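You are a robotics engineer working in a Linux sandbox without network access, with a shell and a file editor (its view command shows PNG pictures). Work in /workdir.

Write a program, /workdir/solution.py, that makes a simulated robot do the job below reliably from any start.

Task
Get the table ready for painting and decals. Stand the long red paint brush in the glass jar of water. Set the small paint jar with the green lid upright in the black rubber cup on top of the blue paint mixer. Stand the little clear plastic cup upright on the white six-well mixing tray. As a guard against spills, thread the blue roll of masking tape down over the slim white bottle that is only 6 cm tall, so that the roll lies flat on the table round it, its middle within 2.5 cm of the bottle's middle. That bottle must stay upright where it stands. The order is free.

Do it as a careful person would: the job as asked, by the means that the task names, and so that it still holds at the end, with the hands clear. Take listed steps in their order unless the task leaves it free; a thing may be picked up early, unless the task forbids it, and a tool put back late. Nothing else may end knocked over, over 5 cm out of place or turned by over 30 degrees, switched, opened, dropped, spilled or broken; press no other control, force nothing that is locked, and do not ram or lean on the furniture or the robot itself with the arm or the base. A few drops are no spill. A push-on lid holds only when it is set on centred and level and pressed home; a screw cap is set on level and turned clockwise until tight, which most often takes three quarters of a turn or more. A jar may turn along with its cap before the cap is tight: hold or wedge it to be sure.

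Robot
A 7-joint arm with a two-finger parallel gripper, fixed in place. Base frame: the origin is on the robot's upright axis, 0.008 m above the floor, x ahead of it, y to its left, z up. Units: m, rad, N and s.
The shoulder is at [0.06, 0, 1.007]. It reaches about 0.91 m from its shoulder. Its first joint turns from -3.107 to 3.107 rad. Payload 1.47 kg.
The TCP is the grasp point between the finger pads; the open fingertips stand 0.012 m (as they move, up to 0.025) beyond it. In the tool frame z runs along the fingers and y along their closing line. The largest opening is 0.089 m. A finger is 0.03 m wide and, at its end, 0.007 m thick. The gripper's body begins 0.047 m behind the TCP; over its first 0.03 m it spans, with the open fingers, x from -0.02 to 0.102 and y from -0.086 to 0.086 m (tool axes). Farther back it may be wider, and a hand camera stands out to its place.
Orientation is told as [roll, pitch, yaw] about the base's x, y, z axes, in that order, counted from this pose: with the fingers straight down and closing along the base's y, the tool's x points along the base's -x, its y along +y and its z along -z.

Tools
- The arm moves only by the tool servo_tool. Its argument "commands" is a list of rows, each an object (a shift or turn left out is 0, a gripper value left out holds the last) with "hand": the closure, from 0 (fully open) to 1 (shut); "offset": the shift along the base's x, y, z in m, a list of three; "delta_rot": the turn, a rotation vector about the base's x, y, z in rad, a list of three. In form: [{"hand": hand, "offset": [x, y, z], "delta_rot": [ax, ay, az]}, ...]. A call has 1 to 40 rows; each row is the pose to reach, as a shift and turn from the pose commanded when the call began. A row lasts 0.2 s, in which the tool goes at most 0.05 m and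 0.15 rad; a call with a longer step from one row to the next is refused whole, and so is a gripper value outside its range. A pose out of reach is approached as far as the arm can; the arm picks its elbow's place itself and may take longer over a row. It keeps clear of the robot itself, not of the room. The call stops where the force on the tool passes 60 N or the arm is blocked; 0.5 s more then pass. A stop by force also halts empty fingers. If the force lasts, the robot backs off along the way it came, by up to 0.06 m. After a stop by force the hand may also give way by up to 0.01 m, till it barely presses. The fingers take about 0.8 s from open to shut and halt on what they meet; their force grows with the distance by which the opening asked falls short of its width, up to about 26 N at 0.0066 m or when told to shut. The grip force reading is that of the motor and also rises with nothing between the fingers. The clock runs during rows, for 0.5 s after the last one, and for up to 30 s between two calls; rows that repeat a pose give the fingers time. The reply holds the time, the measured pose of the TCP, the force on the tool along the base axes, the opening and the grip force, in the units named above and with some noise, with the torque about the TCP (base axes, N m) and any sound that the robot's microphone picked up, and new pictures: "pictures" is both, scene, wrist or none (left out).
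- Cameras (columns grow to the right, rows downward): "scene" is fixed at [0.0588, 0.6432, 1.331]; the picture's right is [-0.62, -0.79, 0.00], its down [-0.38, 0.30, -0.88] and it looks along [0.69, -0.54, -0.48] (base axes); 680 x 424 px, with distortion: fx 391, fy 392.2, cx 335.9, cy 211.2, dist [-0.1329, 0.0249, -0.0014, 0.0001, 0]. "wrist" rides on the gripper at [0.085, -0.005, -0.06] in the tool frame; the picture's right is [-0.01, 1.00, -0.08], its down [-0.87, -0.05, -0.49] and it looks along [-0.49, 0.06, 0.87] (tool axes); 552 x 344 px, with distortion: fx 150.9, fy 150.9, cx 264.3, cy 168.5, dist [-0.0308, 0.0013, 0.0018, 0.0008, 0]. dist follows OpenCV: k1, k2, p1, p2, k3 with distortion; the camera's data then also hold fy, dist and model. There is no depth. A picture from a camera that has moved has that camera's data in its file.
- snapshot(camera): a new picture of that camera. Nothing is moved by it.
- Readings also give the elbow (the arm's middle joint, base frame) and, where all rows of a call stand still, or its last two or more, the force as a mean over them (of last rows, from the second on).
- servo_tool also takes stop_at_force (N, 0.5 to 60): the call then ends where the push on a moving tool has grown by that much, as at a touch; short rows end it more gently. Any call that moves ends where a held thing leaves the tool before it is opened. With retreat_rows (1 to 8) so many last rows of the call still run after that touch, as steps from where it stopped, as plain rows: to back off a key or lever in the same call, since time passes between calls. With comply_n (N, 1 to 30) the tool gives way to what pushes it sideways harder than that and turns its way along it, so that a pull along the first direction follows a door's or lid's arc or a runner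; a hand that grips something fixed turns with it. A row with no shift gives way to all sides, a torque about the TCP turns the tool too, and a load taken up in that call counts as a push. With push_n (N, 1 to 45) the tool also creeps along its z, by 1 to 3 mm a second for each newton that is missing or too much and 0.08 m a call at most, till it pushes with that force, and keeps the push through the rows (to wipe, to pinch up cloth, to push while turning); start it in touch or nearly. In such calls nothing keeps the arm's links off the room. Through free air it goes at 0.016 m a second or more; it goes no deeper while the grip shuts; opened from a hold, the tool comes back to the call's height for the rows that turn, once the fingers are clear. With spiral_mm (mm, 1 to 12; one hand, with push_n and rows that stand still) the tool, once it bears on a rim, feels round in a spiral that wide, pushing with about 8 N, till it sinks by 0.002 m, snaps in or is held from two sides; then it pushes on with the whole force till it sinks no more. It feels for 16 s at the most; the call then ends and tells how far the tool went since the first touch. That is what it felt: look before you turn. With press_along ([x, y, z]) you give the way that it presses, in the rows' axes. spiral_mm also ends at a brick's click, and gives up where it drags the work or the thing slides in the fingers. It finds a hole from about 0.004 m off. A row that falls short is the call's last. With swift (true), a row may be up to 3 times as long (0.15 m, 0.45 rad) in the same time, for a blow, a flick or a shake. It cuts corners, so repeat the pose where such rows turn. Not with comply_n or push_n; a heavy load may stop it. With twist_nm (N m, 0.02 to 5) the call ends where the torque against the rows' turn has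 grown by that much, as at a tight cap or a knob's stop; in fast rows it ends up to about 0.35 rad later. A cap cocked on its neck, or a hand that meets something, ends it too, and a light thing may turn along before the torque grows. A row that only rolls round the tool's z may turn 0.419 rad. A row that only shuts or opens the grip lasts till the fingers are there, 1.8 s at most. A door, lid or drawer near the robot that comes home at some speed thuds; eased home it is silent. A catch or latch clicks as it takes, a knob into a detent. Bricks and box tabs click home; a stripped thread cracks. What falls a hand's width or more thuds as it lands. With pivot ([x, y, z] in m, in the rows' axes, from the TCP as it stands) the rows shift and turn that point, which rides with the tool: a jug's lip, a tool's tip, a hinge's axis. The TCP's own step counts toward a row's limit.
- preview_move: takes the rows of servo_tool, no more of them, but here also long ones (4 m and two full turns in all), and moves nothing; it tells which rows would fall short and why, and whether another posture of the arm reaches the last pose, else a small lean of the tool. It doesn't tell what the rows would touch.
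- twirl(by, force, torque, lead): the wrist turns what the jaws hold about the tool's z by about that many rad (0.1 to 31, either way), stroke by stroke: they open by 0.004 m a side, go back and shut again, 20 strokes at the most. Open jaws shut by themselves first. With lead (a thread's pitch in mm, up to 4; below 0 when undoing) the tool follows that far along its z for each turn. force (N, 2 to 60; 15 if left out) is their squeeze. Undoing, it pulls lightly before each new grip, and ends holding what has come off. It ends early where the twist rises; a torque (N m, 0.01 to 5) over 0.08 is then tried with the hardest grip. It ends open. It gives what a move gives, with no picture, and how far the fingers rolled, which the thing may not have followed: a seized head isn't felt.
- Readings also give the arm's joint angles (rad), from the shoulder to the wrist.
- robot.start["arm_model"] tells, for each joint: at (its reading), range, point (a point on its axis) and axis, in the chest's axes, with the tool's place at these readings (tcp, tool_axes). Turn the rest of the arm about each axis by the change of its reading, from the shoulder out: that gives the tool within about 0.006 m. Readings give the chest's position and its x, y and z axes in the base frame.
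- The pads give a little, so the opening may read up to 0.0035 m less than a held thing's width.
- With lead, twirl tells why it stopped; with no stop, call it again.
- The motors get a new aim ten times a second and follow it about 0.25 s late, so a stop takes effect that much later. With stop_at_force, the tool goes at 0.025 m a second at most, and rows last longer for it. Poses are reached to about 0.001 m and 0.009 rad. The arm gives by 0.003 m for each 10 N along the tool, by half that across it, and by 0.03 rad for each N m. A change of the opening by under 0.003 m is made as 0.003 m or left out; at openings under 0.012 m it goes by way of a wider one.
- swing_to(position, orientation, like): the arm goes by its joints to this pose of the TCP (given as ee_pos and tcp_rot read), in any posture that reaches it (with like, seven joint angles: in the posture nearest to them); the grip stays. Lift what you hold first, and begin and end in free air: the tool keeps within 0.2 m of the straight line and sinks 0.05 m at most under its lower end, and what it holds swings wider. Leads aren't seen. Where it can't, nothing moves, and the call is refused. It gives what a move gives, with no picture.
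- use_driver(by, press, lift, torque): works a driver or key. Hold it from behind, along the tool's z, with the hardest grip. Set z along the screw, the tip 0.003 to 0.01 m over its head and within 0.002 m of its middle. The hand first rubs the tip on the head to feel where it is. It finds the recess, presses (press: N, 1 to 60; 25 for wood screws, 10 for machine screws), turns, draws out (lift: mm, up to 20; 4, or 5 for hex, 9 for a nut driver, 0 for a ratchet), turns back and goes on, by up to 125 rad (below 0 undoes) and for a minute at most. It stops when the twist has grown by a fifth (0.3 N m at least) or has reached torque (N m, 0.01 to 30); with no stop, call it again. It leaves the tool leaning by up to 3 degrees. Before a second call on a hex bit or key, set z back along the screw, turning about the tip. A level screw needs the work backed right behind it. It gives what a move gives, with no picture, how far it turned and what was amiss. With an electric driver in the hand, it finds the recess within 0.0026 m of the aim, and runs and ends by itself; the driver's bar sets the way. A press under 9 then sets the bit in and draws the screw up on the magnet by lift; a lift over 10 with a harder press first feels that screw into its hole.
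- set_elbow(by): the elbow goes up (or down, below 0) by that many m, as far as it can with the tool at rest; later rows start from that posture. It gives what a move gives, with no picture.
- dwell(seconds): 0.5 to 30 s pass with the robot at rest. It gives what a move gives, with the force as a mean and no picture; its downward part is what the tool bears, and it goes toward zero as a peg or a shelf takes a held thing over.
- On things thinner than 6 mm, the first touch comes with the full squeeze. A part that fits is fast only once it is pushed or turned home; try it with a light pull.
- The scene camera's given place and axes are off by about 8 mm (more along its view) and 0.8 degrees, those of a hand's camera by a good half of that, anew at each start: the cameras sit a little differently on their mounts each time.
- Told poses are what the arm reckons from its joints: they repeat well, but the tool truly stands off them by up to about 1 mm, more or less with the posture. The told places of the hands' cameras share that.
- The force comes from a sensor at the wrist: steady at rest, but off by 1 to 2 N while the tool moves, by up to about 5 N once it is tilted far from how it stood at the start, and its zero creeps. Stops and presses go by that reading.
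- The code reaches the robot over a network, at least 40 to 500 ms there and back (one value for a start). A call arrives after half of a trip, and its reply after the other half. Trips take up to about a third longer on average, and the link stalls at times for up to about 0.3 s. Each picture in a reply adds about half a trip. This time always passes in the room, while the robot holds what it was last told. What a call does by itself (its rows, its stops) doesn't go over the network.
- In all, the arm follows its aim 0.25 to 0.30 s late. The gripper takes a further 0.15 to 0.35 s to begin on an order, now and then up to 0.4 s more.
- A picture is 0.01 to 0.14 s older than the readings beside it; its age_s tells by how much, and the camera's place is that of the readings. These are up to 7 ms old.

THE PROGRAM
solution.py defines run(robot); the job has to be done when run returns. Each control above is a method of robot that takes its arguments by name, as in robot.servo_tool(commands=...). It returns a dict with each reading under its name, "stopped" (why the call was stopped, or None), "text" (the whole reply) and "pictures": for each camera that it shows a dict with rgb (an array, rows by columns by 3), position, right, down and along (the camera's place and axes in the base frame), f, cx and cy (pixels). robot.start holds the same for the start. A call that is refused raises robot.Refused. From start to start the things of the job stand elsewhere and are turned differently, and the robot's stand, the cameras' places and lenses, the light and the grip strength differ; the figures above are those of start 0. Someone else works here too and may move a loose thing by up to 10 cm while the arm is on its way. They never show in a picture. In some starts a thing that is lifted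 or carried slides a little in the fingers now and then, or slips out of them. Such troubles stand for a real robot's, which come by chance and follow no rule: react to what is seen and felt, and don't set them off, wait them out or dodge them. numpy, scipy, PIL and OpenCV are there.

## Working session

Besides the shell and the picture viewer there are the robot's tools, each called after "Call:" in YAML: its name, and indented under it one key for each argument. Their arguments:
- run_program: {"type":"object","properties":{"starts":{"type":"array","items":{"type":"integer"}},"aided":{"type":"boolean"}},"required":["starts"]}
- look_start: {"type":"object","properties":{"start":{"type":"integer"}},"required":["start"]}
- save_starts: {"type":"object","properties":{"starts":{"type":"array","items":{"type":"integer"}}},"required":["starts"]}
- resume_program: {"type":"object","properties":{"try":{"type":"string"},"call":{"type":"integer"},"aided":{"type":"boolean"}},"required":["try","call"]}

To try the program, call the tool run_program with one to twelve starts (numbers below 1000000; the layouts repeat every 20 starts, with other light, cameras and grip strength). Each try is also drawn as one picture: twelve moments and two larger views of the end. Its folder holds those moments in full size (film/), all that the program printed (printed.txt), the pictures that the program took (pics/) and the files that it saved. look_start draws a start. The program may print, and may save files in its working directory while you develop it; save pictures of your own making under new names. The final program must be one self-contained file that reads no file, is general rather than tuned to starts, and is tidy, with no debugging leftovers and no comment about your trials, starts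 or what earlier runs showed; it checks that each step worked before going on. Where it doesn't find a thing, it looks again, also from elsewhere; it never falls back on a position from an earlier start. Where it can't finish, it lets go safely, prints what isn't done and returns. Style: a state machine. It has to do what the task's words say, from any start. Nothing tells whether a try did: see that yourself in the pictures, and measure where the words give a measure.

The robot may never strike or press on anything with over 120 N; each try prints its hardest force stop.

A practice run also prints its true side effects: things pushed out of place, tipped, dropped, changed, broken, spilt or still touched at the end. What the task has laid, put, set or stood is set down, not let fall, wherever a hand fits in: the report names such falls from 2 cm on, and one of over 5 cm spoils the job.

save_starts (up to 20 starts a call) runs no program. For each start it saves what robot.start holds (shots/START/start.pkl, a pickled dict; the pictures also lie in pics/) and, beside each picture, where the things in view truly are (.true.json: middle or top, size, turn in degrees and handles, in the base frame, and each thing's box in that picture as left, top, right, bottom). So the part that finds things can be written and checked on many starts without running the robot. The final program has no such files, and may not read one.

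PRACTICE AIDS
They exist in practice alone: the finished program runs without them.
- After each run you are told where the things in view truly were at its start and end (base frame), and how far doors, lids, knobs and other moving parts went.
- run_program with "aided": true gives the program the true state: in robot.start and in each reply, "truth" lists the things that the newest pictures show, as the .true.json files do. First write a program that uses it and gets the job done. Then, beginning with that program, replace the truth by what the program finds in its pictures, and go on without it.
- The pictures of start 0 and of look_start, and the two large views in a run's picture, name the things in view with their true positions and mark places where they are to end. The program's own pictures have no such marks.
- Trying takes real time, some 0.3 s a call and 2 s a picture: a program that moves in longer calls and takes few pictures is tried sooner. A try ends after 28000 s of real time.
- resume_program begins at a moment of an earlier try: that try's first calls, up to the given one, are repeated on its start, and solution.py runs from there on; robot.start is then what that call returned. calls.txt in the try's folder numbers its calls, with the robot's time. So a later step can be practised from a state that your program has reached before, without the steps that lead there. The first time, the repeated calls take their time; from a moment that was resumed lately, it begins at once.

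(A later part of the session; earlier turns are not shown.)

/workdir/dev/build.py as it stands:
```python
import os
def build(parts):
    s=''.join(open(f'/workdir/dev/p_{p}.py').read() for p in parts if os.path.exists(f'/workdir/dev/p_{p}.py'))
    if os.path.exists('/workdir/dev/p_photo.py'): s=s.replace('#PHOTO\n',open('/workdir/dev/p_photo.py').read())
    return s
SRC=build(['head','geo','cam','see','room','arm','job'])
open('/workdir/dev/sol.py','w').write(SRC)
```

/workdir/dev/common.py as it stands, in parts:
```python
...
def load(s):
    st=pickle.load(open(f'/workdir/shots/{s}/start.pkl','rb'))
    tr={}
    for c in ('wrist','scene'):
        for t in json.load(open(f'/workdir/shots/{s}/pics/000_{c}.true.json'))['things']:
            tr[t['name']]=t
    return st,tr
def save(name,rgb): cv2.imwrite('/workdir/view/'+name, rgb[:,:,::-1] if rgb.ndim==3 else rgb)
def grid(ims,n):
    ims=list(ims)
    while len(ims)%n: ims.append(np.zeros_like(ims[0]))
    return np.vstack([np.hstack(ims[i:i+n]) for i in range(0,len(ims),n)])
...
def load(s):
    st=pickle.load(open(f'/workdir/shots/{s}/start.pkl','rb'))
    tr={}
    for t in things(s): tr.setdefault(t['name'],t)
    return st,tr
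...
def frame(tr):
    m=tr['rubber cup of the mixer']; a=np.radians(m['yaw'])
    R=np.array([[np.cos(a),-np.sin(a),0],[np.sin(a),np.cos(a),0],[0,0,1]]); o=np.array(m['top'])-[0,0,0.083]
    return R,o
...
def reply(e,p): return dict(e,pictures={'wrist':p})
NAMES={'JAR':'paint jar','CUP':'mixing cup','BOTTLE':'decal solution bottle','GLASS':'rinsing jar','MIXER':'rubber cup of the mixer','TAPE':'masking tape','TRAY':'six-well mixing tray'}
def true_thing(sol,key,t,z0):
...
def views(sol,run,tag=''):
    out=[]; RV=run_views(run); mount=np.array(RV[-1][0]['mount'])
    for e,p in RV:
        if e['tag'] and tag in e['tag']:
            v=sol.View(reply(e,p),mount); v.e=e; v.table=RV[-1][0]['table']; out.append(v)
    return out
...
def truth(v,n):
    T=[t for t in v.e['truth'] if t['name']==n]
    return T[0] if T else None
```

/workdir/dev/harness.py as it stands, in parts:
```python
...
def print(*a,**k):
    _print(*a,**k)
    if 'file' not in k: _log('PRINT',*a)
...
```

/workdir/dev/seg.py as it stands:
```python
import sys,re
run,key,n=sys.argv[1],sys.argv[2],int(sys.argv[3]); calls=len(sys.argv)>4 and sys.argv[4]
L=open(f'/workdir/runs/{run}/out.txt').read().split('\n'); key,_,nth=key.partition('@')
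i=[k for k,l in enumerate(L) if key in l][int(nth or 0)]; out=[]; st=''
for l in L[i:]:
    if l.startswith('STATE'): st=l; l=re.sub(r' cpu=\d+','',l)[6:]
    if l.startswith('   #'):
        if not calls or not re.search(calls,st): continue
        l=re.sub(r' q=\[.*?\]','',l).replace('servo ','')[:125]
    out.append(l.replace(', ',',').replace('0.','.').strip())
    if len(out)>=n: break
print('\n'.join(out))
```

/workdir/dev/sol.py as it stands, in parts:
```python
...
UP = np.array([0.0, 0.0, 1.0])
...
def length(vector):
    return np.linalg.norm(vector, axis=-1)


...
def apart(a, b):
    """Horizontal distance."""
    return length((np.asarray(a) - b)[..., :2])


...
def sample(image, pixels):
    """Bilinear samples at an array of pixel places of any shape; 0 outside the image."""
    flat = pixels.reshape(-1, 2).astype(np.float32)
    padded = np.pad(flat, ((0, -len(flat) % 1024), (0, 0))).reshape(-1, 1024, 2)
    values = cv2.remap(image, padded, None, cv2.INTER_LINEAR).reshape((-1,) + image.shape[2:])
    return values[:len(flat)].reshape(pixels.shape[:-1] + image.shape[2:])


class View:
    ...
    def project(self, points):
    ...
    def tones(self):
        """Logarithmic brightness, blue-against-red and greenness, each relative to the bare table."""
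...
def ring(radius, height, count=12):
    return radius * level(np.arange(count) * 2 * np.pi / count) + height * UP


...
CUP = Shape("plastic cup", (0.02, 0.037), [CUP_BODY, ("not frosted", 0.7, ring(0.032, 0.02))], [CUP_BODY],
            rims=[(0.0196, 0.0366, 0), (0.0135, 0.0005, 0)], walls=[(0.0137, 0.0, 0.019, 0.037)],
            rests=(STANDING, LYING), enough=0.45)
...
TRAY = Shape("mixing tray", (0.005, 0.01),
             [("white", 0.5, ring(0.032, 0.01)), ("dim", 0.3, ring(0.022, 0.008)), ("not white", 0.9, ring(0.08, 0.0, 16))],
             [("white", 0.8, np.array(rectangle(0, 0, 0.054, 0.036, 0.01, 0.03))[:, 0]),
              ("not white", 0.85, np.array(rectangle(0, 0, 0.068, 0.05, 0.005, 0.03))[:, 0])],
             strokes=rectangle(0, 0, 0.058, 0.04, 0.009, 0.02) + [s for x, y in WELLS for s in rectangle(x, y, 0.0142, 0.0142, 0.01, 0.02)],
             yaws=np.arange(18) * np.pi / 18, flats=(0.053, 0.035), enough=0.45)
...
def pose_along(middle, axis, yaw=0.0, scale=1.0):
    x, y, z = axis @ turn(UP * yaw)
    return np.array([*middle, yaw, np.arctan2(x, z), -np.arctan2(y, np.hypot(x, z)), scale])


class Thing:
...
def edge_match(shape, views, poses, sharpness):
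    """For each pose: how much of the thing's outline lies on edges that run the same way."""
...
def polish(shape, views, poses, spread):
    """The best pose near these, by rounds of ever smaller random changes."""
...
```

```bash
cd /workdir/dev; ls ../runs/013_start27 ../runs/013_start27/film; python - <<'E'
import json
for l in open('/workdir/runs/013_start27/log.jsonl'):
    e=json.loads(l)
    T={t['name']:t for t in e['truth'] or []}
    print(e['n'],round(e['t']),e['tag'],[(n[:8],T[n].get('centre',T[n].get('top')),T[n].get('tilt')) for n in ('paint mixer','rubber cup of the mixer','decal solution bottle') if n in T])
    if e['t']>400: break
E
```

```text
../runs/013_start27:
calls.txt
film
film.png
log.jsonl
out.txt
pics
printed.txt
solution.py

../runs/013_start27/film:
00_0s.png
01_39s.png
02_75s.png
03_112s.png
04_164s.png
05_206s.png
06_295s.png
07_371s.png
08_518s.png
09_715s.png
10_796s.png
11_927s.png
0 0  [('rubber c', [0.627, 0.06, 0.845], None), ('decal so', [0.544, 0.282, 0.792], 0)]
3 6 survey: [('rubber c', [0.627, 0.06, 0.845], None), ('decal so', [0.544, 0.282, 0.792], 0)]
5 10 survey: [('paint mi', [0.627, 0.06, 0.798], 0), ('rubber c', [0.627, 0.06, 0.845], None), ('decal so', [0.544, 0.282, 0.792], 0)]
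7 14 survey: [('rubber c', [0.627, 0.06, 0.845], None), ('decal so', [0.544, 0.282, 0.792], 0)]
9 20 survey: [('paint mi', [0.627, 0.06, 0.798], 0), ('rubber c', [0.627, 0.06, 0.845], None), ('decal so', [0.544, 0.282, 0.792], 0)]
11 25 survey: [('rubber c', [0.627, 0.06, 0.845], None), ('decal so', [0.544, 0.282, 0.792], 0)]
15 35 survey: [('rubber c', [0.627, 0.06, 0.845], None), ('decal so', [0.544, 0.282, 0.792], 0)]
17 40 survey: [('paint mi', [0.627, 0.06, 0.798], 0), ('rubber c', [0.627, 0.06, 0.845], None), ('decal so', [0.544, 0.282, 0.792], 0)]
19 44 survey: [('rubber c', [0.627, 0.06, 0.845], None), ('decal so', [0.544, 0.282, 0.792], 0)]
23 67 survey: [('paint mi', [0.627, 0.06, 0.798], 0), ('rubber c', [0.627, 0.06, 0.845], None), ('decal so', [0.544, 0.282, 0.792], 0)]
25 71 survey: [('rubber c', [0.627, 0.06, 0.845], None), ('decal so', [0.544, 0.282, 0.792], 0)]
29 82 survey: [('rubber c', [0.627, 0.06, 0.845], None), ('decal so', [0.544, 0.282, 0.792], 0)]
31 88 survey: [('paint mi', [0.627, 0.06, 0.798], 0), ('rubber c', [0.627, 0.06, 0.845], None), ('decal so', [0.544, 0.282, 0.792], 0)]
33 92 survey: [('rubber c', [0.627, 0.06, 0.845], None), ('decal so', [0.544, 0.282, 0.792], 0)]
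37 103 survey: [('paint mi', [0.627, 0.06, 0.798], 0), ('rubber c', [0.627, 0.06, 0.845], None), ('decal so', [0.544, 0.282, 0.792], 0)]
39 107 survey: [('rubber c', [0.627, 0.06, 0.845], None), ('decal so', [0.544, 0.282, 0.792], 0)]
43 116 survey: [('rubber c', [0.627, 0.06, 0.845], None), ('decal so', [0.544, 0.282, 0.792], 0)]
45 122 survey: [('paint mi', [0.627, 0.06, 0.798], 0), ('rubber c', [0.627, 0.06, 0.845], None), ('decal so', [0.544, 0.282, 0.792], 0)]
47 126 survey: [('paint mi', [0.627, 0.06, 0.798], 0), ('rubber c', [0.627, 0.06, 0.845], None), ('decal so', [0.544, 0.282, 0.792], 0)]
51 136 locate:paint brush [('paint mi', [0.627, 0.06, 0.798], 0), ('rubber c', [0.627, 0.06, 0.845], None), ('decal so', [0.544, 0.282, 0.792], 0)]
53 140 locate:paint brush [('paint mi', [0.627, 0.06, 0.798], 0), ('rubber c', [0.627, 0.06, 0.845], None), ('decal so', [0.544, 0.282, 0.792], 0)]
55 147 approach:paint brush [('paint mi', [0.627, 0.06, 0.798], 0), ('rubber c', [0.627, 0.06, 0.845], None), ('decal so', [0.544, 0.282, 0.792], 0)]
62 159 lift:paint brush [('paint mi', [0.627, 0.06, 0.798], 0), ('rubber c', [0.627, 0.06, 0.845], None), ('decal so', [0.544, 0.282, 0.792], 0)]
74 193 locate:paint brush [('paint mi', [0.627, 0.06, 0.798], 0), ('rubber c', [0.627, 0.06, 0.845], None), ('decal so', [0.544, 0.282, 0.792], 0)]
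78 203 locate:paint brush [('paint mi', [0.627, 0.06, 0.798], 0), ('rubber c', [0.627, 0.06, 0.845], None), ('decal so', [0.544, 0.282, 0.792], 0)]
80 207 locate:paint brush [('paint mi', [0.627, 0.06, 0.798], 0), ('rubber c', [0.627, 0.06, 0.845], None), ('decal so', [0.544, 0.282, 0.792], 0)]
84 215 locate:paint brush [('paint mi', [0.627, 0.06, 0.798], 0), ('rubber c', [0.627, 0.06, 0.845], None), ('decal so', [0.544, 0.282, 0.792], 0)]
87 225 approach:paint brush [('paint mi', [0.651, 0.051, 0.798], 0), ('rubber c', [0.651, 0.051, 0.845], None), ('decal so', [0.544, 0.282, 0.792], 0)]
94 238 lift:paint brush [('paint mi', [0.651, 0.05, 0.798], 0), ('rubber c', [0.651, 0.05, 0.845], None), ('decal so', [0.544, 0.282, 0.792], 0)]
99 253 align:paint brush [('rubber c', [0.626, -0.184, 0.674], None), ('decal so', [0.544, 0.282, 0.792], 0)]
107 274 verify:paint brush [('rubber c', [0.626, -0.184, 0.674], None), ('decal so', [0.544, 0.282, 0.792], 0)]
113 288 locate:paint jar [('paint mi', [0.624, -0.138, 0.675], 92), ('rubber c', [0.626, -0.184, 0.674], None), ('decal so', [0.544, 0.282, 0.792], 0)]
115 292 locate:paint jar [('rubber c', [0.626, -0.184, 0.674], None), ('decal so', [0.544, 0.282, 0.792], 0)]
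117 296 approach:paint jar [('rubber c', [0.626, -0.184, 0.674], None), ('decal so', [0.544, 0.282, 0.792], 0)]
122 305 lift:paint jar [('rubber c', [0.626, -0.184, 0.674], None), ('decal so', [0.544, 0.282, 0.792], 0)]
124 309 align:paint jar [('paint mi', [0.624, -0.138, 0.675], 92), ('rubber c', [0.626, -0.184, 0.674], None), ('decal so', [0.544, 0.282, 0.792], 0)]
130 323 locate:paint jar [('paint mi', [0.624, -0.138, 0.675], 92), ('rubber c', [0.626, -0.184, 0.674], None), ('decal so', [0.544, 0.282, 0.792], 0)]
132 327 locate:paint jar [('rubber c', [0.626, -0.184, 0.674], None), ('decal so', [0.544, 0.282, 0.792], 0)]
134 332 locate:paint jar [('rubber c', [0.626, -0.184, 0.674], None), ('decal so', [0.544, 0.282, 0.792], 0)]
136 337 locate:paint jar [('rubber c', [0.626, -0.184, 0.674], None), ('decal so', [0.544, 0.282, 0.792], 0)]
140 347 locate:paint jar [('rubber c', [0.626, -0.184, 0.674], None), ('decal so', [0.544, 0.282, 0.792], 0)]
142 353 locate:paint jar [('rubber c', [0.626, -0.184, 0.674], None), ('decal so', [0.544, 0.282, 0.792], 0)]
144 357 locate:paint jar [('rubber c', [0.626, -0.184, 0.674], None), ('decal so', [0.544, 0.282, 0.792], 0)]
148 368 locate:paint jar [('paint mi', [0.624, -0.138, 0.675], 92), ('rubber c', [0.626, -0.184, 0.674], None), ('decal so', [0.544, 0.282, 0.792], 0)]
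150 372 locate:paint jar [('rubber c', [0.626, -0.184, 0.674], None), ('decal so', [0.544, 0.282, 0.792], 0)]
154 381 locate:paint jar [('rubber c', [0.626, -0.184, 0.674], None), ('decal so', [0.544, 0.282, 0.792], 0)]
156 386 locate:paint jar [('paint mi', [0.624, -0.138, 0.675], 92), ('rubber c', [0.626, -0.184, 0.674], None), ('decal so', [0.544, 0.282, 0.792], 0)]
158 391 locate:paint jar [('paint mi', [0.624, -0.138, 0.675], 92), ('rubber c', [0.626, -0.184, 0.674], None), ('decal so', [0.544, 0.282, 0.792], 0)]
162 401 locate:paint jar [('rubber c', [0.626, -0.184, 0.674], None), ('decal so', [0.544, 0.282, 0.792], 0)]
```

```bash
cd /workdir/dev; python seg.py 013_start29 'DROP paint jar' 32 'align|lift'; echo; grep -n "blocked\|outside" ../runs/013_start29/out.txt | cut -c1-330 | head -5; echo; python seg.py 013_start25 'DROP paint brush' 22 'approach'; grep -n "blocked\|outside" ../runs/013_start25/out.txt | cut -c1-330 | head -3
```

```text
DROP paint jar [.418,.342,.898]
PRINT align: INJECTED: the held thing left the tool
recover:paint jar
choose:paint jar
locate:paint jar
spot  paint mixer s=.87 m=[.4908,.3572,.8063] tilt=0 yaw=0 sc=1.00 ERR=[-1.0,.0,1.0] ttilt=0
in_place None
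weak paint jar s=.46 m=[.3401,.3654,.7817] tilt=0 yaw=0 sc=1.00 ERR=[9.0,2.0,5.0] ttilt=88
spot  paint jar s=.68 m=[.3305,.364,.7782] tilt=90 yaw=133 sc=1.00 ERR=[-1.0,1.0,1.0] ttilt=88
approach:paint jar
seat [.497,.347,.8745,1.4088,-.1845,1.4406] cost=.015
seat [.4813,.3639,.8756,-1.2321,-.3112,-1.3234] cost=.016
seat [.4999,.3534,.8787,.7232,.3881,-1.0783] cost=.016
seat [.4815,.3637,.8764,-1.135,-.2872,-1.3229] cost=.016
grip [.324,.371,.79,-.147,.03,1.369] awk=.003 clut=.00
spot  paint jar s=.75 m=[.3291,.3644,.7782] tilt=90 yaw=134 sc=1.00 ERR=[-2.0,1.0,1.0] ttilt=88
grasp:paint jar
lift:paint jar
#108 t=249.5 p=[.3226,.3708,.8204] F=[.0,-.1,-.9] w=.0363 g=19.9
#109 t=25.5 p=[.3229,.3709,.8203] F=[.1,.1,-.7] w=.0363 g=2.1 PIC
inspect paint jar s=.68 m=[.329,.3655,.8082] tilt=90 yaw=134 sc=1.00 ERR=[-2.0,3.0,1.0] ttilt=88 in tool [-.0062,.0007,.0131] [.99,-.01,-.15]
align:paint jar
seat [.4966,.3466,.8734,1.411,-.1662,1.443] cost=.016
#110 t=255.3 p=[.5076,.2876,.897] F=[.1,.0,-.3] w=.0363 g=19.9  stopped in row 18: the arm was blocked (hand on
PRINT align: stopped in row 18: the arm was blocked (hand on something outside); the commanded pose is now the measured one
recover:paint jar
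choose:paint jar
locate:paint jar
spot  paint mixer s=.84 m=[.4913,.3574,.8063] tilt=0 yaw=0 sc=1.00 ERR=[-1.0,.0,1.0] ttilt=0
in_place None
weak paint jar s=.47 m=[.3283,.3789,.7817] tilt=0 yaw=0 sc=1.00 ERR=[-3.0,17.0,5.0] ttilt=88
spot  paint jar s=.64 m=[.3296,.3638,.7782] tilt=90 yaw=132 sc=1.00 ERR=[-1.0,2.0,1.0] ttilt=88

192:   #110 servo t=255.3 p=[0.5076, 0.2876, 0.897] F=[0.1, 0.0, -0.3] w=0.0363 g=19.9 q=[0.1, 0.8, -0.0, 1.6, 1.2, 1.8, -2.4]  stopped in row 18: the arm was blocked (hand on something outside); the commanded pose is now the measured one 
193:PRINT align: stopped in row 18: the arm was blocked (hand on something outside); the commanded pose is now the measured one
233:   #131 servo t=308.0 p=[0.4927, 0.2882, 0.8969] F=[0.1, 0.3, -0.4] w=0.0363 g=20.2 q=[0.1, 0.7, 0.0, 1.7, 1.1, 1.8, -2.4]  stopped in row 18: the arm was blocked (hand on something outside); the commanded pose is now the measured one 
234:PRINT align: stopped in row 18: the arm was blocked (hand on something outside); the commanded pose is now the measured one
358:   #194 servo t=452.6 p=[0.4995, 0.2925, 0.8947] F=[0.1, 0.4, -0.2] w=0.0363 g=19.6 q=[0.2, 0.7, -0.1, 1.7, 1.2, 1.8, -2.4]  stopped in row 18: the arm was blocked (hand on something outside); the commanded pose is now the measured one 

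DROP paint brush [.701,-.009,1.003]
PRINT set_down: INJECTED: the held thing left the tool
recover:paint brush
choose:paint brush
locate:paint brush
spot  glass jar s=.83 m=[.7671,-.0312,.8136] tilt=0 yaw=0 sc=1.00 ERR=[3.0,1.0,3.0] ttilt=0
in_place None
spot  paint brush s=.78 m=[.7624,-.1355,.7756] tilt=90 yaw=-174 sc=1.00 ERR=[.0,-2.0,-3.0] ttilt=29
approach:paint brush
seat [.7645,-.0305,.8805,-.2373,-1.1661,-.2008] cost=.045
grip [.766,-.135,.798,.0,.0,.301] awk=.129 clut=.11
#55 t=133.6 p=[.7481,-.1132,.8745] F=[.1,-.1,.2] w=.022 g=.1  stopped in row 9: the arm was blocked; the comma
PRINT approach: stopped in row 9: the arm was blocked; the commanded pose is now the measured one
recover:paint brush
PRINT recover: stopped in row 2: the arm was blocked; the commanded pose is now the measured one
finish:paint brush
MEM 270
PRINT Not done: the brush is not in the glass jar.
PRINT Not done: the paint jar is not in the mixer's cup.
PRINT Not done: the plastic cup is not on the mixing tray.
PRINT Not done: the masking tape is not round the white bottle.

95:   #55 servo t=133.6 p=[0.7481, -0.1132, 0.8745] F=[0.1, -0.1, 0.2] w=0.022 g=0.1 q=[0.1, 1.0, -0.5, 1.0, 0.5, 1.3, -0.5]  stopped in row 9: the arm was blocked; the commanded pose is now the measured one 
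96:PRINT approach: stopped in row 9: the arm was blocked; the commanded pose is now the measured one
99:   #57 servo t=137.1 p=[0.7482, -0.1116, 0.8861] F=[-0.4, 0.6, 0.2] w=0.03 g=0.1 q=[0.1, 1.0, -0.5, 0.9, 0.4, 1.3, -0.4]  stopped in row 2: the arm was blocked; the commanded pose is now the measured one 
```

View /workdir/runs/013_start29/film.png

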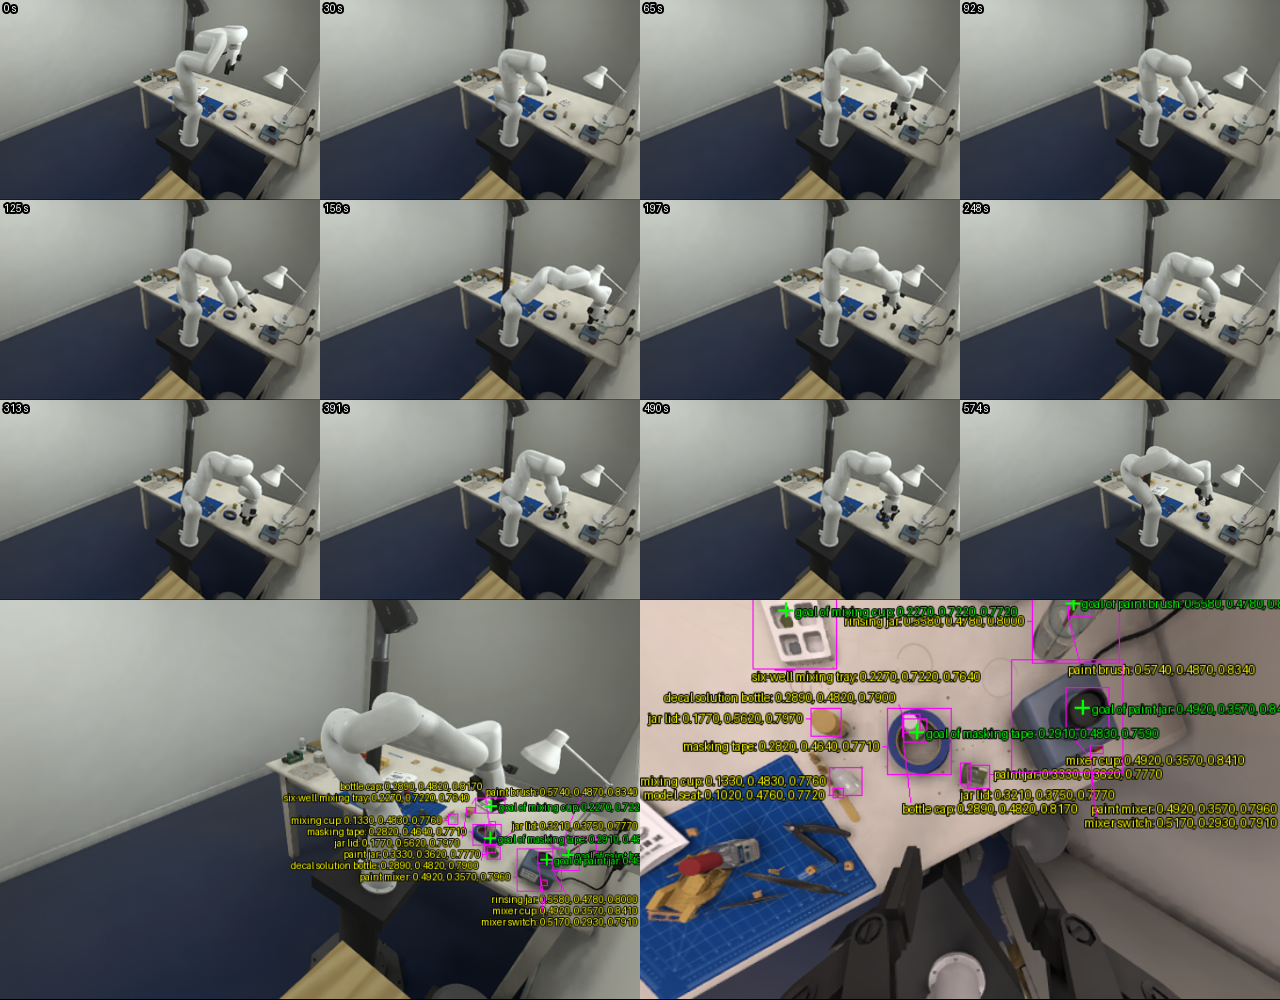

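```bash
cd /workdir/dev; for r in ../runs/01[123]_*; do echo $(basename $r) $(grep "in_place plastic" $r/out.txt | sed 's/.*s=\([0-9.]*\) .*sc=1.00/\1/' | tr '\n' '|'); done; cat t_f.py
```

```text
011_start0 0.53 ERR=[-0.0, 2.0, -0.0] ttilt=0|
011_start1 0.40 ERR=[19.0, -14.0, -0.0] ttilt=0|
011_start12
011_start13 0.57 ERR=[-0.0, 2.0, -0.0] ttilt=0|
011_start14
011_start15 0.46 ERR=[3.0, 0.0, 0.0] ttilt=0|
011_start19 0.62 ERR=[1.0, -0.0, 0.0] ttilt=0|
011_start2 0.46 ERR=[-0.0, 1.0, 0.0] ttilt=0|
011_start3 0.57 ERR=[51.0, 22.0, 0.0] ttilt=0|
011_start5 0.49 ERR=[-1.0, 0.0, -0.0] ttilt=0|
011_start7 0.61 ERR=[1.0, 1.0, 0.0] ttilt=0|
011_start9 0.49 ERR=[-3.0, -0.0, 1.0] ttilt=0|
012_start1 0.38 ERR=[19.0, -16.0, -1.0] ttilt=0|
012_start12 0.47 ERR=[-45.0, 27.0, 0.0] ttilt=0|
012_start14 0.61 ERR=[0.0, 1.0, 0.0] ttilt=0|
012_start16 0.54 ERR=[0.0, 1.0, -1.0] ttilt=0|
012_start17 0.53 ERR=[-1.0, 0.0, 0.0] ttilt=0|
012_start18 0.51 ERR=[2.0, 1.0, 1.0] ttilt=0|
012_start21
012_start24 0.47 ERR=[50.0, -19.0, 1.0] ttilt=0|
012_start26 0.50 ERR=[-3.0, 1.0, -0.0] ttilt=0|
012_start28 0.51 ERR=[5.0, 56.0, 0.0] ttilt=0|
012_start30 0.53 ERR=[-0.0, -1.0, -0.0] ttilt=0|
012_start31 0.43 ERR=[3.0, -1.0, 1.0] ttilt=0|
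013_start22
013_start23 0.50 ERR=[65.0, -23.0, 12.0] ttilt=82|
013_start25
013_start27 0.42 ERR=[26.0, 37.0, 4.0] ttilt=50|
013_start29 0.46 ERR=[65.0, 221.0, 12.0] ttilt=82|
013_start33 0.38 ERR=[259.0, 176.0, -5.0] ttilt=43|
# show true and false best for one key
import build,sol,sys
from sol import *
from common import *
from multiprocessing import Pool
cv2.setNumThreads(1)
N=dict(NAMES,BRUSH='paint brush'); cm=sol.colour_match
OWN={'BRUSH':'paint brush','JAR':'paint jar','CUP':'plastic cup','TAPE':'masking tape'}; GOAL={'GLASS':'paint brush','MIXER':'paint jar','TRAY':'plastic cup','BOTTLE':'masking tape'}
def job(a):
    r,key,nm=a.split(','); V=views(sol,r); T={}
    for v in V:
        for t in v.e['truth']: T.setdefault(t['name'],t)
    R,o=frame(T); z0=o[2]; n=N[key]; sh=getattr(sol,key); c0=np.array(T[n].get('centre',T[n].get('top')))
    S=[v for v in V if v.e['tag']=='survey:']; S=S[:2]+S[-5:]
    W,reach={'survey':lambda:(S,.7),'locate':lambda:([v for v in V if v.e['tag']=='locate:'+OWN[key]][:2],.18),'hover':lambda:([v for v in V if v.e['tag']=='approach:'+OWN[key]][:1],.13),'align':lambda:([v for v in V if v.e['tag']=='align:'+GOAL[key]][:1],.13)}[nm]()
    C=[np.array(t.get('centre',t.get('top'))) for t in W[-1].e['truth'] if t['name']==n]; c=min(C,key=lambda c:apart(c,c0)) if C and nm!='survey' else c0
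    sp=at_height(o+R@[-.2,0,0] if nm=='survey' else c0,z0)
    sol.colour_match=cm; th=search(sh,W,at_height(c,z0),.02,sh.rests[0])
    sol.colour_match=lambda s,v,P,*p: cm(s,v,P,*p)*(apart(P[:,:3],c)>max(.06,sh.radius,sh.height*.7))
    fa=max((search(sh,W,sp,reach,p) for p in sh.rests),key=lambda t:t.score); sol.colour_match=cm
    ims=[]
    for t in (th,fa):
        print(a,round(t.score,2),'col',cm(sh,W,t.pose[None],sh.all_paints).round(2),'edge',edge_match(sh,W,t.pose[None],1).round(2),'tilt',round(t.tilt,1))
        ok=[v for v in W if sample(v.unhidden,v.project(t.middle[None]))[0]>.5] or W
        ok=sorted(ok,key=lambda v:length(v.eye-t.middle)); ims+=[overlay(v,[t],130,2.2) for v in (ok*2)[:2]]
    return ims
with Pool(2) as P: save('f.png',grid(sum(P.map(job,sys.argv[1:],1),[]),8))
```

```bash
cd /workdir/dev; cat > t_n.py <<'E'
import build,sol,sys
from sol import *
from common import *
ims=[]
for r in sorted(os.listdir('../runs')):
    if r[:3] not in('012','013'): continue
    V=views(sol,r,'verify:plastic cup')[:1]
    if r[:3]=='013': V=(views(sol,r,'verify:plastic cup') or views(sol,r,'locate:plastic cup'))[-1:]
    for v in V:
        t=truth(v,'six-well mixing tray')
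        if not t: continue
        c=v.project(np.array(t['centre'])[None]+[0,0,.02])[0]; k=2.0; s=240
        im=cv2.warpAffine(v.rgb,np.array([[k,0,s/2-k*c[0]],[0,k,s/2-k*c[1]]]),(s,s),flags=cv2.INTER_CUBIC)
        cv2.putText(im,r[2:3]+r[9:],(3,12),0,.4,(255,0,0)); ims.append(im)
save('n.png',grid(ims,5))
E
python t_n.py
```

```text
(no output)
```

View /workdir/view/n.png

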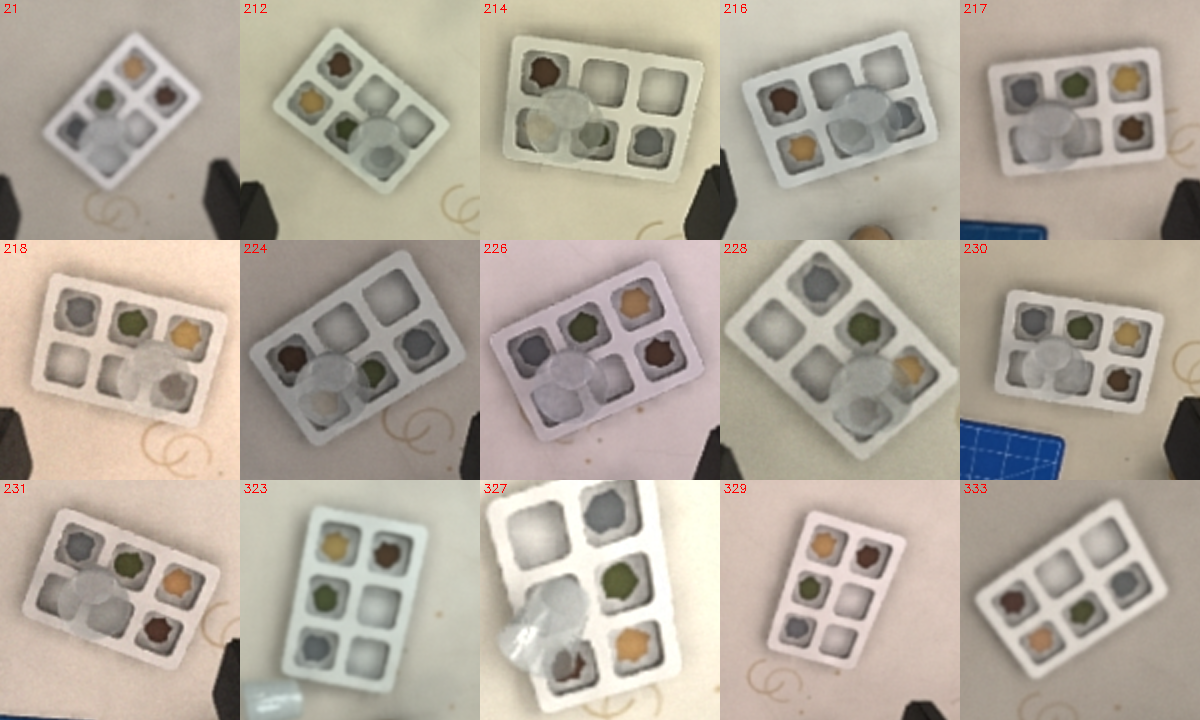

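```bash
cd /workdir/dev; cat > t_n.py <<'E'
import build,sol,sys
from sol import *
from common import *
from multiprocessing import Pool
cv2.setNumThreads(1)
def job(r):
    out=[]
    V=views(sol,r,':plastic cup')
    for tag in ('verify','locate'):
      for v in [v for v in V if v.e['tag'].startswith(tag)][:1 if tag=='verify' else 9]:
        if 'mixing tray' not in v.e['things']: continue
        tray=Thing(TRAY,v.e['things']['mixing tray'])
        if length(v.eye-tray.top)>.33: continue
        feet=[tray.top+s*.018*tray.axes[:,0] for s in (-1,1)]
        s=''
        for rad in (.009,.0105,.012):
            def contrast(foot): return sample(v.tones[...,0],v.project(foot+ring(rad,0,24))).std()
            a,b=sorted(feet,key=contrast); s+=f' {contrast(a):.3f}/{contrast(b):.3f}={contrast(a)/contrast(b):.2f}'
        c=polish(CUP,[v],pose_along(a+UP*CUP.height/2,UP)[None],[.0012,.0012,0,0,0,0,0])
        out.append(f"{r[1:3]}{r[9:]:>3} {tag[:3]} d={length(v.eye-tray.top):.2f}{s} s={c.score:.2f} e={edge_match(CUP,[v],c.pose[None],1)[0]:.2f} off={apart(c.foot,a)*1000:.0f}".replace('0.','.'))
    return out
with Pool(2) as P: print('\n'.join(sum(P.map(job,[r for r in sorted(os.listdir('../runs')) if r[:3] in('010','011','012','013')],1),[])))
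E
python t_n.py
```

```text
10  1 ver d=.22 .014/.078=.17 .026/.098=.26 .040/.114=.35 s=.39 e=.39 off=4
10 10 ver d=.21 .045/.148=.30 .074/.192=.39 .091/.248=.37 s=.50 e=.50 off=0
10 10 loc d=.33 .000/.000=nan .000/.000=nan .000/.000=nan s=.00 e=.00 off=0
10 10 loc d=.31 .000/.000=nan .000/.000=nan .000/.000=nan s=.00 e=.00 off=0
10 10 loc d=.24 .117/.243=.48 .126/.338=.37 .152/.376=.40 s=.22 e=.25 off=7
10 10 loc d=.25 .074/.482=.15 .139/.464=.30 .181/.439=.41 s=.27 e=.27 off=3
10 10 loc d=.32 .000/.000=nan .000/.000=nan .000/.000=nan s=.00 e=.00 off=0
10 10 loc d=.32 .000/.000=nan .000/.000=nan .000/.000=nan s=.00 e=.00 off=0
10 10 loc d=.31 .176/.181=.98 .184/.258=.71 .200/.322=.62 s=.09 e=.19 off=2
10 11 ver d=.21 .035/.157=.22 .079/.204=.39 .115/.208=.55 s=.60 e=.60 off=1
10  2 ver d=.21 .013/.129=.10 .029/.163=.18 .059/.177=.33 s=.52 e=.52 off=1
10  3 ver d=.20 .024/.160=.15 .033/.178=.18 .053/.169=.31 s=.65 e=.65 off=1
10  4 ver d=.20 .026/.172=.15 .066/.194=.34 .101/.256=.39 s=.58 e=.58 off=1
10  6 ver d=.21 .026/.117=.22 .057/.155=.37 .087/.166=.52 s=.47 e=.47 off=3
10  8 ver d=.21 .032/.126=.26 .042/.143=.29 .062/.152=.41 s=.53 e=.53 off=3
11  0 ver d=.20 .024/.131=.18 .035/.154=.23 .059/.158=.38 s=.53 e=.53 off=3
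11  1 ver d=.22 .019/.085=.22 .036/.108=.33 .051/.124=.41 s=.39 e=.39 off=2
11 13 ver d=.21 .056/.101=.55 .098/.140=.70 .100/.169=.59 s=.57 e=.57 off=1
11 15 ver d=.21 .013/.135=.10 .024/.186=.13 .058/.216=.27 s=.46 e=.46 off=4
11 19 ver d=.22 .027/.110=.24 .037/.132=.28 .060/.163=.37 s=.61 e=.61 off=1
11  2 ver d=.21 .016/.143=.11 .018/.180=.10 .045/.206=.22 s=.47 e=.47 off=1
11  3 ver d=.20 .023/.134=.17 .022/.154=.14 .026/.146=.18 s=.51 e=.51 off=2
11  5 ver d=.22 .049/.104=.47 .092/.153=.60 .108/.210=.51 s=.48 e=.48 off=1
11  7 ver d=.21 .017/.116=.14 .034/.142=.24 .072/.185=.39 s=.61 e=.61 off=1
11  9 ver d=.22 .052/.113=.46 .091/.145=.62 .102/.197=.52 s=.49 e=.49 off=2
12  1 ver d=.22 .015/.080=.18 .026/.103=.25 .041/.117=.35 s=.37 e=.37 off=1
12 12 ver d=.21 .033/.126=.27 .067/.162=.41 .090/.181=.50 s=.45 e=.45 off=2
12 14 ver d=.20 .018/.152=.12 .016/.210=.08 .040/.242=.17 s=.61 e=.61 off=2
12 16 ver d=.21 .018/.118=.15 .044/.173=.26 .084/.190=.44 s=.53 e=.53 off=1
12 17 ver d=.21 .061/.135=.45 .091/.178=.51 .098/.185=.53 s=.53 e=.53 off=1
12 18 ver d=.20 .021/.158=.13 .036/.178=.20 .050/.177=.29 s=.51 e=.51 off=1
12 21 loc d=.25 .058/.124=.47 .074/.132=.56 .086/.134=.64 s=.31 e=.31 off=9
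12 21 loc d=.25 .061/.098=.62 .062/.113=.55 .064/.144=.44 s=.26 e=.26 off=9
12 24 ver d=.21 .038/.143=.27 .080/.180=.44 .103/.187=.55 s=.47 e=.47 off=0
12 26 ver d=.21 .019/.170=.11 .047/.206=.23 .088/.198=.44 s=.50 e=.50 off=2
12 28 ver d=.20 .023/.145=.16 .049/.175=.28 .084/.172=.49 s=.42 e=.42 off=1
12 30 ver d=.21 .032/.129=.25 .059/.178=.33 .079/.193=.41 s=.53 e=.53 off=2
12 30 loc d=.33 .000/.000=nan .000/.000=nan .000/.000=nan s=.00 e=.00 off=0
12 30 loc d=.32 .000/.000=nan .000/.000=nan .000/.000=nan s=.00 e=.00 off=0
12 31 ver d=.21 .046/.147=.31 .077/.183=.42 .097/.223=.43 s=.43 e=.43 off=2
13 23 loc d=.24 .118/.138=.86 .146/.159=.92 .148/.168=.88 s=.23 e=.24 off=9
13 23 loc d=.24 .117/.119=.99 .143/.155=.92 .149/.166=.90 s=.25 e=.25 off=5
13 27 loc d=.24 .123/.183=.67 .122/.159=.76 .130/.188=.69 s=.21 e=.21 off=6
13 27 loc d=.24 .164/.209=.78 .150/.180=.83 .154/.158=.97 s=.26 e=.28 off=5
13 29 loc d=.23 .122/.143=.85 .140/.141=1.00 .148/.179=.83 s=.23 e=.23 off=6
13 29 loc d=.24 .109/.114=.95 .135/.140=.96 .146/.158=.92 s=.44 e=.44 off=9
13 33 loc d=.23 .113/.116=.98 .151/.153=.99 .162/.166=.98 s=.04 e=.11 off=5
13 33 loc d=.24 .106/.115=.93 .155/.166=.93 .179/.198=.90 s=.06 e=.23 off=5/workdir/dev/t_n.py:18: RuntimeWarning: invalid value encountered in scalar divide
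  a,b=sorted(feet,key=contrast); s+=f' {contrast(a):.3f}/{contrast(b):.3f}={contrast(a)/contrast(b):.2f}'
```

```bash
cd /workdir/dev; cat > t_o.py <<'E'
from common import *
import collections
D=collections.defaultdict(list)
for s in range(20):
    st,tr=load(s)
    if 'rubber cup of the mixer' not in tr: continue
    R,o=frame(tr)
    for n,t in tr.items():
        if any(k in n for k in('lamp','sill','window','wall','table','socket','rinsing jar','tray','strip')):
            D[n].append(np.r_[(np.array(t.get('centre',t.get('top')))-o)@R,t.get('size',[0,0,0])[:2],(t.get('yaw',0)-tr['rubber cup of the mixer']['yaw']+180)%360-180])
for n,v in D.items(): print(n,len(v),np.round(np.mean(v,0),3),np.round(np.std(v,0),3)[[0,1,5]])
for r in sorted(os.listdir('../runs')):
    if r[:3] in('011','012','013'):
        L=[json.loads(l) for l in open(f'../runs/{r}/log.jsonl')]; T={}
        for e in L:
            for t in e['truth']: T.setdefault(t['name'],t)
        R,o=frame(T); th=L[-1]['things']
        if 'lamp' in th:
            a,b=((np.array(th[k][:3])-o)@R for k in('lamp','lamp shade')); print(r[9:],np.round(a[:2],3),round(np.arctan2(*(b-a)[1::-1]),2),end=' | ')
E
python t_o.py
```

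```text
rinsing jar 20 [ 0.064  0.127  0.041  0.064  0.064 -0.55 ] [7.0000e-03 5.0000e-03 1.1408e+01]
six-well mixing tray 20 [-3.660e-01  3.200e-01  5.000e-03  1.160e-01  8.000e-02 -1.825e+01] [5.00000e-02 3.10000e-02 1.06786e+02]
white work table 13 [-0.66  0.13  0.    1.56  0.48  0.  ] [0.001 0.003 0.   ]
desk lamp 1 [-2.70e-02  2.27e-01  2.28e-01  1.70e-01  3.74e-01 -5.00e+01] [0. 0. 0.]
0 [0.044 0.286] -2.46 | 1 [0.044 0.289] -2.38 | 13 [0.045 0.291] -2.46 | 15 [0.048 0.291] -2.46 | 19 [0.047 0.29 ] -2.48 | 2 [0.049 0.291] -2.49 | 3 [0.041 0.287] -2.46 | 5 [0.047 0.285] -2.5 | 7 [0.047 0.291] -2.48 | 9 [0.044 0.293] -2.49 | 1 [0.043 0.288] -2.4 | 12 [0.047 0.289] -2.49 | 14 [0.049 0.292] -2.47 | 16 [0.046 0.292] -2.48 | 17 [0.042 0.288] -2.4 | 18 [0.053 0.289] -2.5 | 21 [0.048 0.291] -2.46 | 24 [0.042 0.29 ] -2.45 | 26 [0.041 0.287] -2.44 | 28 [0.046 0.29 ] -2.44 | 30 [0.043 0.29 ] -2.49 | 31 [0.049 0.291] -2.51 | 22 [0.049 0.289] -2.49 | 23 [0.047 0.287] -2.46 | 25 [0.051 0.295] -2.48 | 27 [0.048 0.287] -2.52 | 29 [0.04  0.289] -2.47 | 33 [0.049 0.29 ] -2.46 | 
```

```bash
cd /workdir/dev; grep -h "  grip" ../runs/01[012]_*/out.txt | sed 's/.*awk=//' | sort -r | head -8 | tr '\n' ' '; echo; grep -h "  seat" ../runs/01[012]_*/out.txt | sed 's/.*cost=//' | sort -r | head -12 | tr '\n' ' '; echo; python seg.py 013_start23 'DROP masking' 34 'set_down'
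```

```text
0.087 clut=0.12 0.080 clut=0.66 0.026 clut=0.00 0.023 clut=0.00 0.016 clut=0.21 0.016 clut=0.18 0.016 clut=0.17 0.016 clut=0.16 
0.135 0.127 0.127 0.124 0.124 0.121 0.121 0.121 0.050 0.050 0.050 0.045 
DROP masking tape [.485,.235,.868]
PRINT align: INJECTED: the held thing left the tool
recover:masking tape
choose:masking tape
locate:masking tape
spot  white bottle s=.72 m=[.5875,.2698,.7987] tilt=0 yaw=0 sc=1.00 ERR=[-1.0,-.0,1.0] ttilt=0
in_place None
spot  masking tape s=.99 m=[.4868,.2856,.78] tilt=0 yaw=0 sc=1.05 ERR=[-.0,-.0,-.0] ttilt=0
approach:masking tape
seat [.5456,.3224,.8004,.0114,-.2698,.0423] cost=.014
grip [.456,.324,.8,-.015,-.27,-.057] awk=.000 clut=.02
spot  masking tape s=.99 m=[.487,.2859,.78] tilt=0 yaw=0 sc=1.05 ERR=[.0,-.0,-.0] ttilt=0
grasp:masking tape
lift:masking tape
inspect masking tape s=.97 m=[.4875,.2884,.8096] tilt=1 yaw=137 sc=1.05 ERR=[-.0,-1.0,-1.0] ttilt=0 in tool [-.0009,.0472,.02] [.27,-.01,-.96]
align:masking tape
seat [.5441,.3189,.8008,.0268,-.2676,.0443] cost=.015
inspect masking tape s=.95 m=[.5062,.2331,.8607] tilt=1 yaw=26 sc=1.05 ERR=[-1.0,-1.0,-.0] ttilt=1 in tool [-.0013,.0472,.0197] [.28,-.02,-.96]
spot  white bottle s=.83 m=[.5875,.2694,.7987] tilt=0 yaw=0 sc=1.00 ERR=[-1.0,-1.0,1.0] ttilt=0
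seat [.5444,.3186,.8006,.0286,-.2812,.0455] cost=.015
set_down:masking tape
#251 t=521.3 p=[.5445,.3186,.8805] F=[.3,-.2,-1.3] w=.0216 g=19.6
#252 t=524.1 p=[.5442,.3191,.836] F=[.3,-.2,-1.3] w=.0216 g=19.8  stopped in row 11: the force on the tool chang
#253 t=524.9 p=[.5449,.3189,.8428] F=[.4,-.2,-1.0] w=.0216 g=19.8
#254 t=526.4 p=[.5445,.3188,.8812] F=[.5,.0,-1.2] w=.0216 g=19.3
align:masking tape
seat [.5443,.3185,.8006,.0292,-.2811,.0474] cost=.015
inspect masking tape s=.95 m=[.5071,.2331,.8597] tilt=1 yaw=136 sc=1.05 ERR=[-1.0,.0,-1.0] ttilt=0 in tool [-.0012,.0469,.0196] [.28,-.03,-.96]
spot  white bottle s=.83 m=[.5876,.2697,.7987] tilt=0 yaw=0 sc=1.00 ERR=[-.0,-.0,1.0] ttilt=0
seat [.5447,.3183,.8013,.0461,-.281,.0446] cost=.016
set_down:masking tape
#257 t=53.9 p=[.5444,.3187,.8811] F=[.3,-.2,-1.2] w=.0216 g=2.0
#258 t=533.8 p=[.5447,.319,.836] F=[.5,.0,-1.0] w=.0216 g=19.5  stopped in row 12: the force on the tool changed
#259 t=534.6 p=[.5444,.3186,.8424] F=[.5,-.1,-1.6] w=.0216 g=2.1
```

```bash
cd /workdir/dev; grep -B4 -A3 "awk=0.08" ../runs/01[012]_*/out.txt | grep -v "#" | cut -c9-170; grep -c "cost=0.1[23]" ../runs/01[012]_*/out.txt | grep -v ":0"; grep -h -B3 "cost=0.0[45]" ../runs/012_*/out.txt | grep -v "#"| cut -c1-130 | head -8
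```

```text
012_start21/out.txt-  seat [0.7064, 0.4072, 0.8036, 0.9784, -0.643, 0.9894] cost=0.015
012_start21/out.txt-  seat [0.6991, 0.4212, 0.8074, -0.4131, -0.3171, 2.2254] cost=0.017
012_start21/out.txt-  seat [0.7065, 0.4096, 0.8067, 0.5596, -0.3699, -2.1549] cost=0.018
012_start21/out.txt-  seat [0.7065, 0.4088, 0.8059, 0.6852, -0.4519, -2.1539] cost=0.028
012_start21/out.txt:  grip [0.717, 0.39, 0.795, 0.289, -0.277, -2.335] awk=0.080 clut=0.66

012_start21/out.txt-  spot  plastic cup s=0.57 m=[0.7531, 0.3939, 0.7839] tilt=90 yaw=-107 sc=1.00 ERR=[55.0, -30.0, -9.0] ttilt=0
012_start21/out.txt-  seat [0.6984, 0.4221, 0.8067, -0.5566, -0.3745, 2.163] cost=0.018
012_start21/out.txt-  seat [0.6976, 0.4224, 0.8059, -0.6814, -0.4575, 2.1621] cost=0.028
012_start21/out.txt-  seat [0.6993, 0.4217, 0.8074, -0.4318, -0.2912, 2.1641] cost=0.017
012_start21/out.txt:  grip [0.749, 0.38, 0.793, 0.631, -0.642, 0.777] awk=0.087 clut=0.12
../runs/010_start1/out.txt:1
../runs/010_start8/out.txt:6
../runs/011_start1/out.txt:1
  spot  paint brush s=0.58 m=[0.5425, -0.0831, 0.7676] tilt=90 yaw=141 sc=1.00 ERR=[-4.0, 2.0, 1.0] ttilt=1
STATE approach:paint brush cpu=17
  seat [0.8185, -0.0216, 0.8724, -0.1192, -1.184, -0.1004] cost=0.045
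--
  inspect paint brush s=0.00 m=[0.5454, -0.0862, 0.7967] tilt=90 yaw=140 sc=1.00 ERR=[-1.0, -0.0, -0.0] ttilt=2 in tool [-0.0031, 
STATE align:paint brush cpu=18
  seat [0.8186, -0.0221, 0.8707, -0.1184, -1.1841, -0.0997] cost=0.050
--
```

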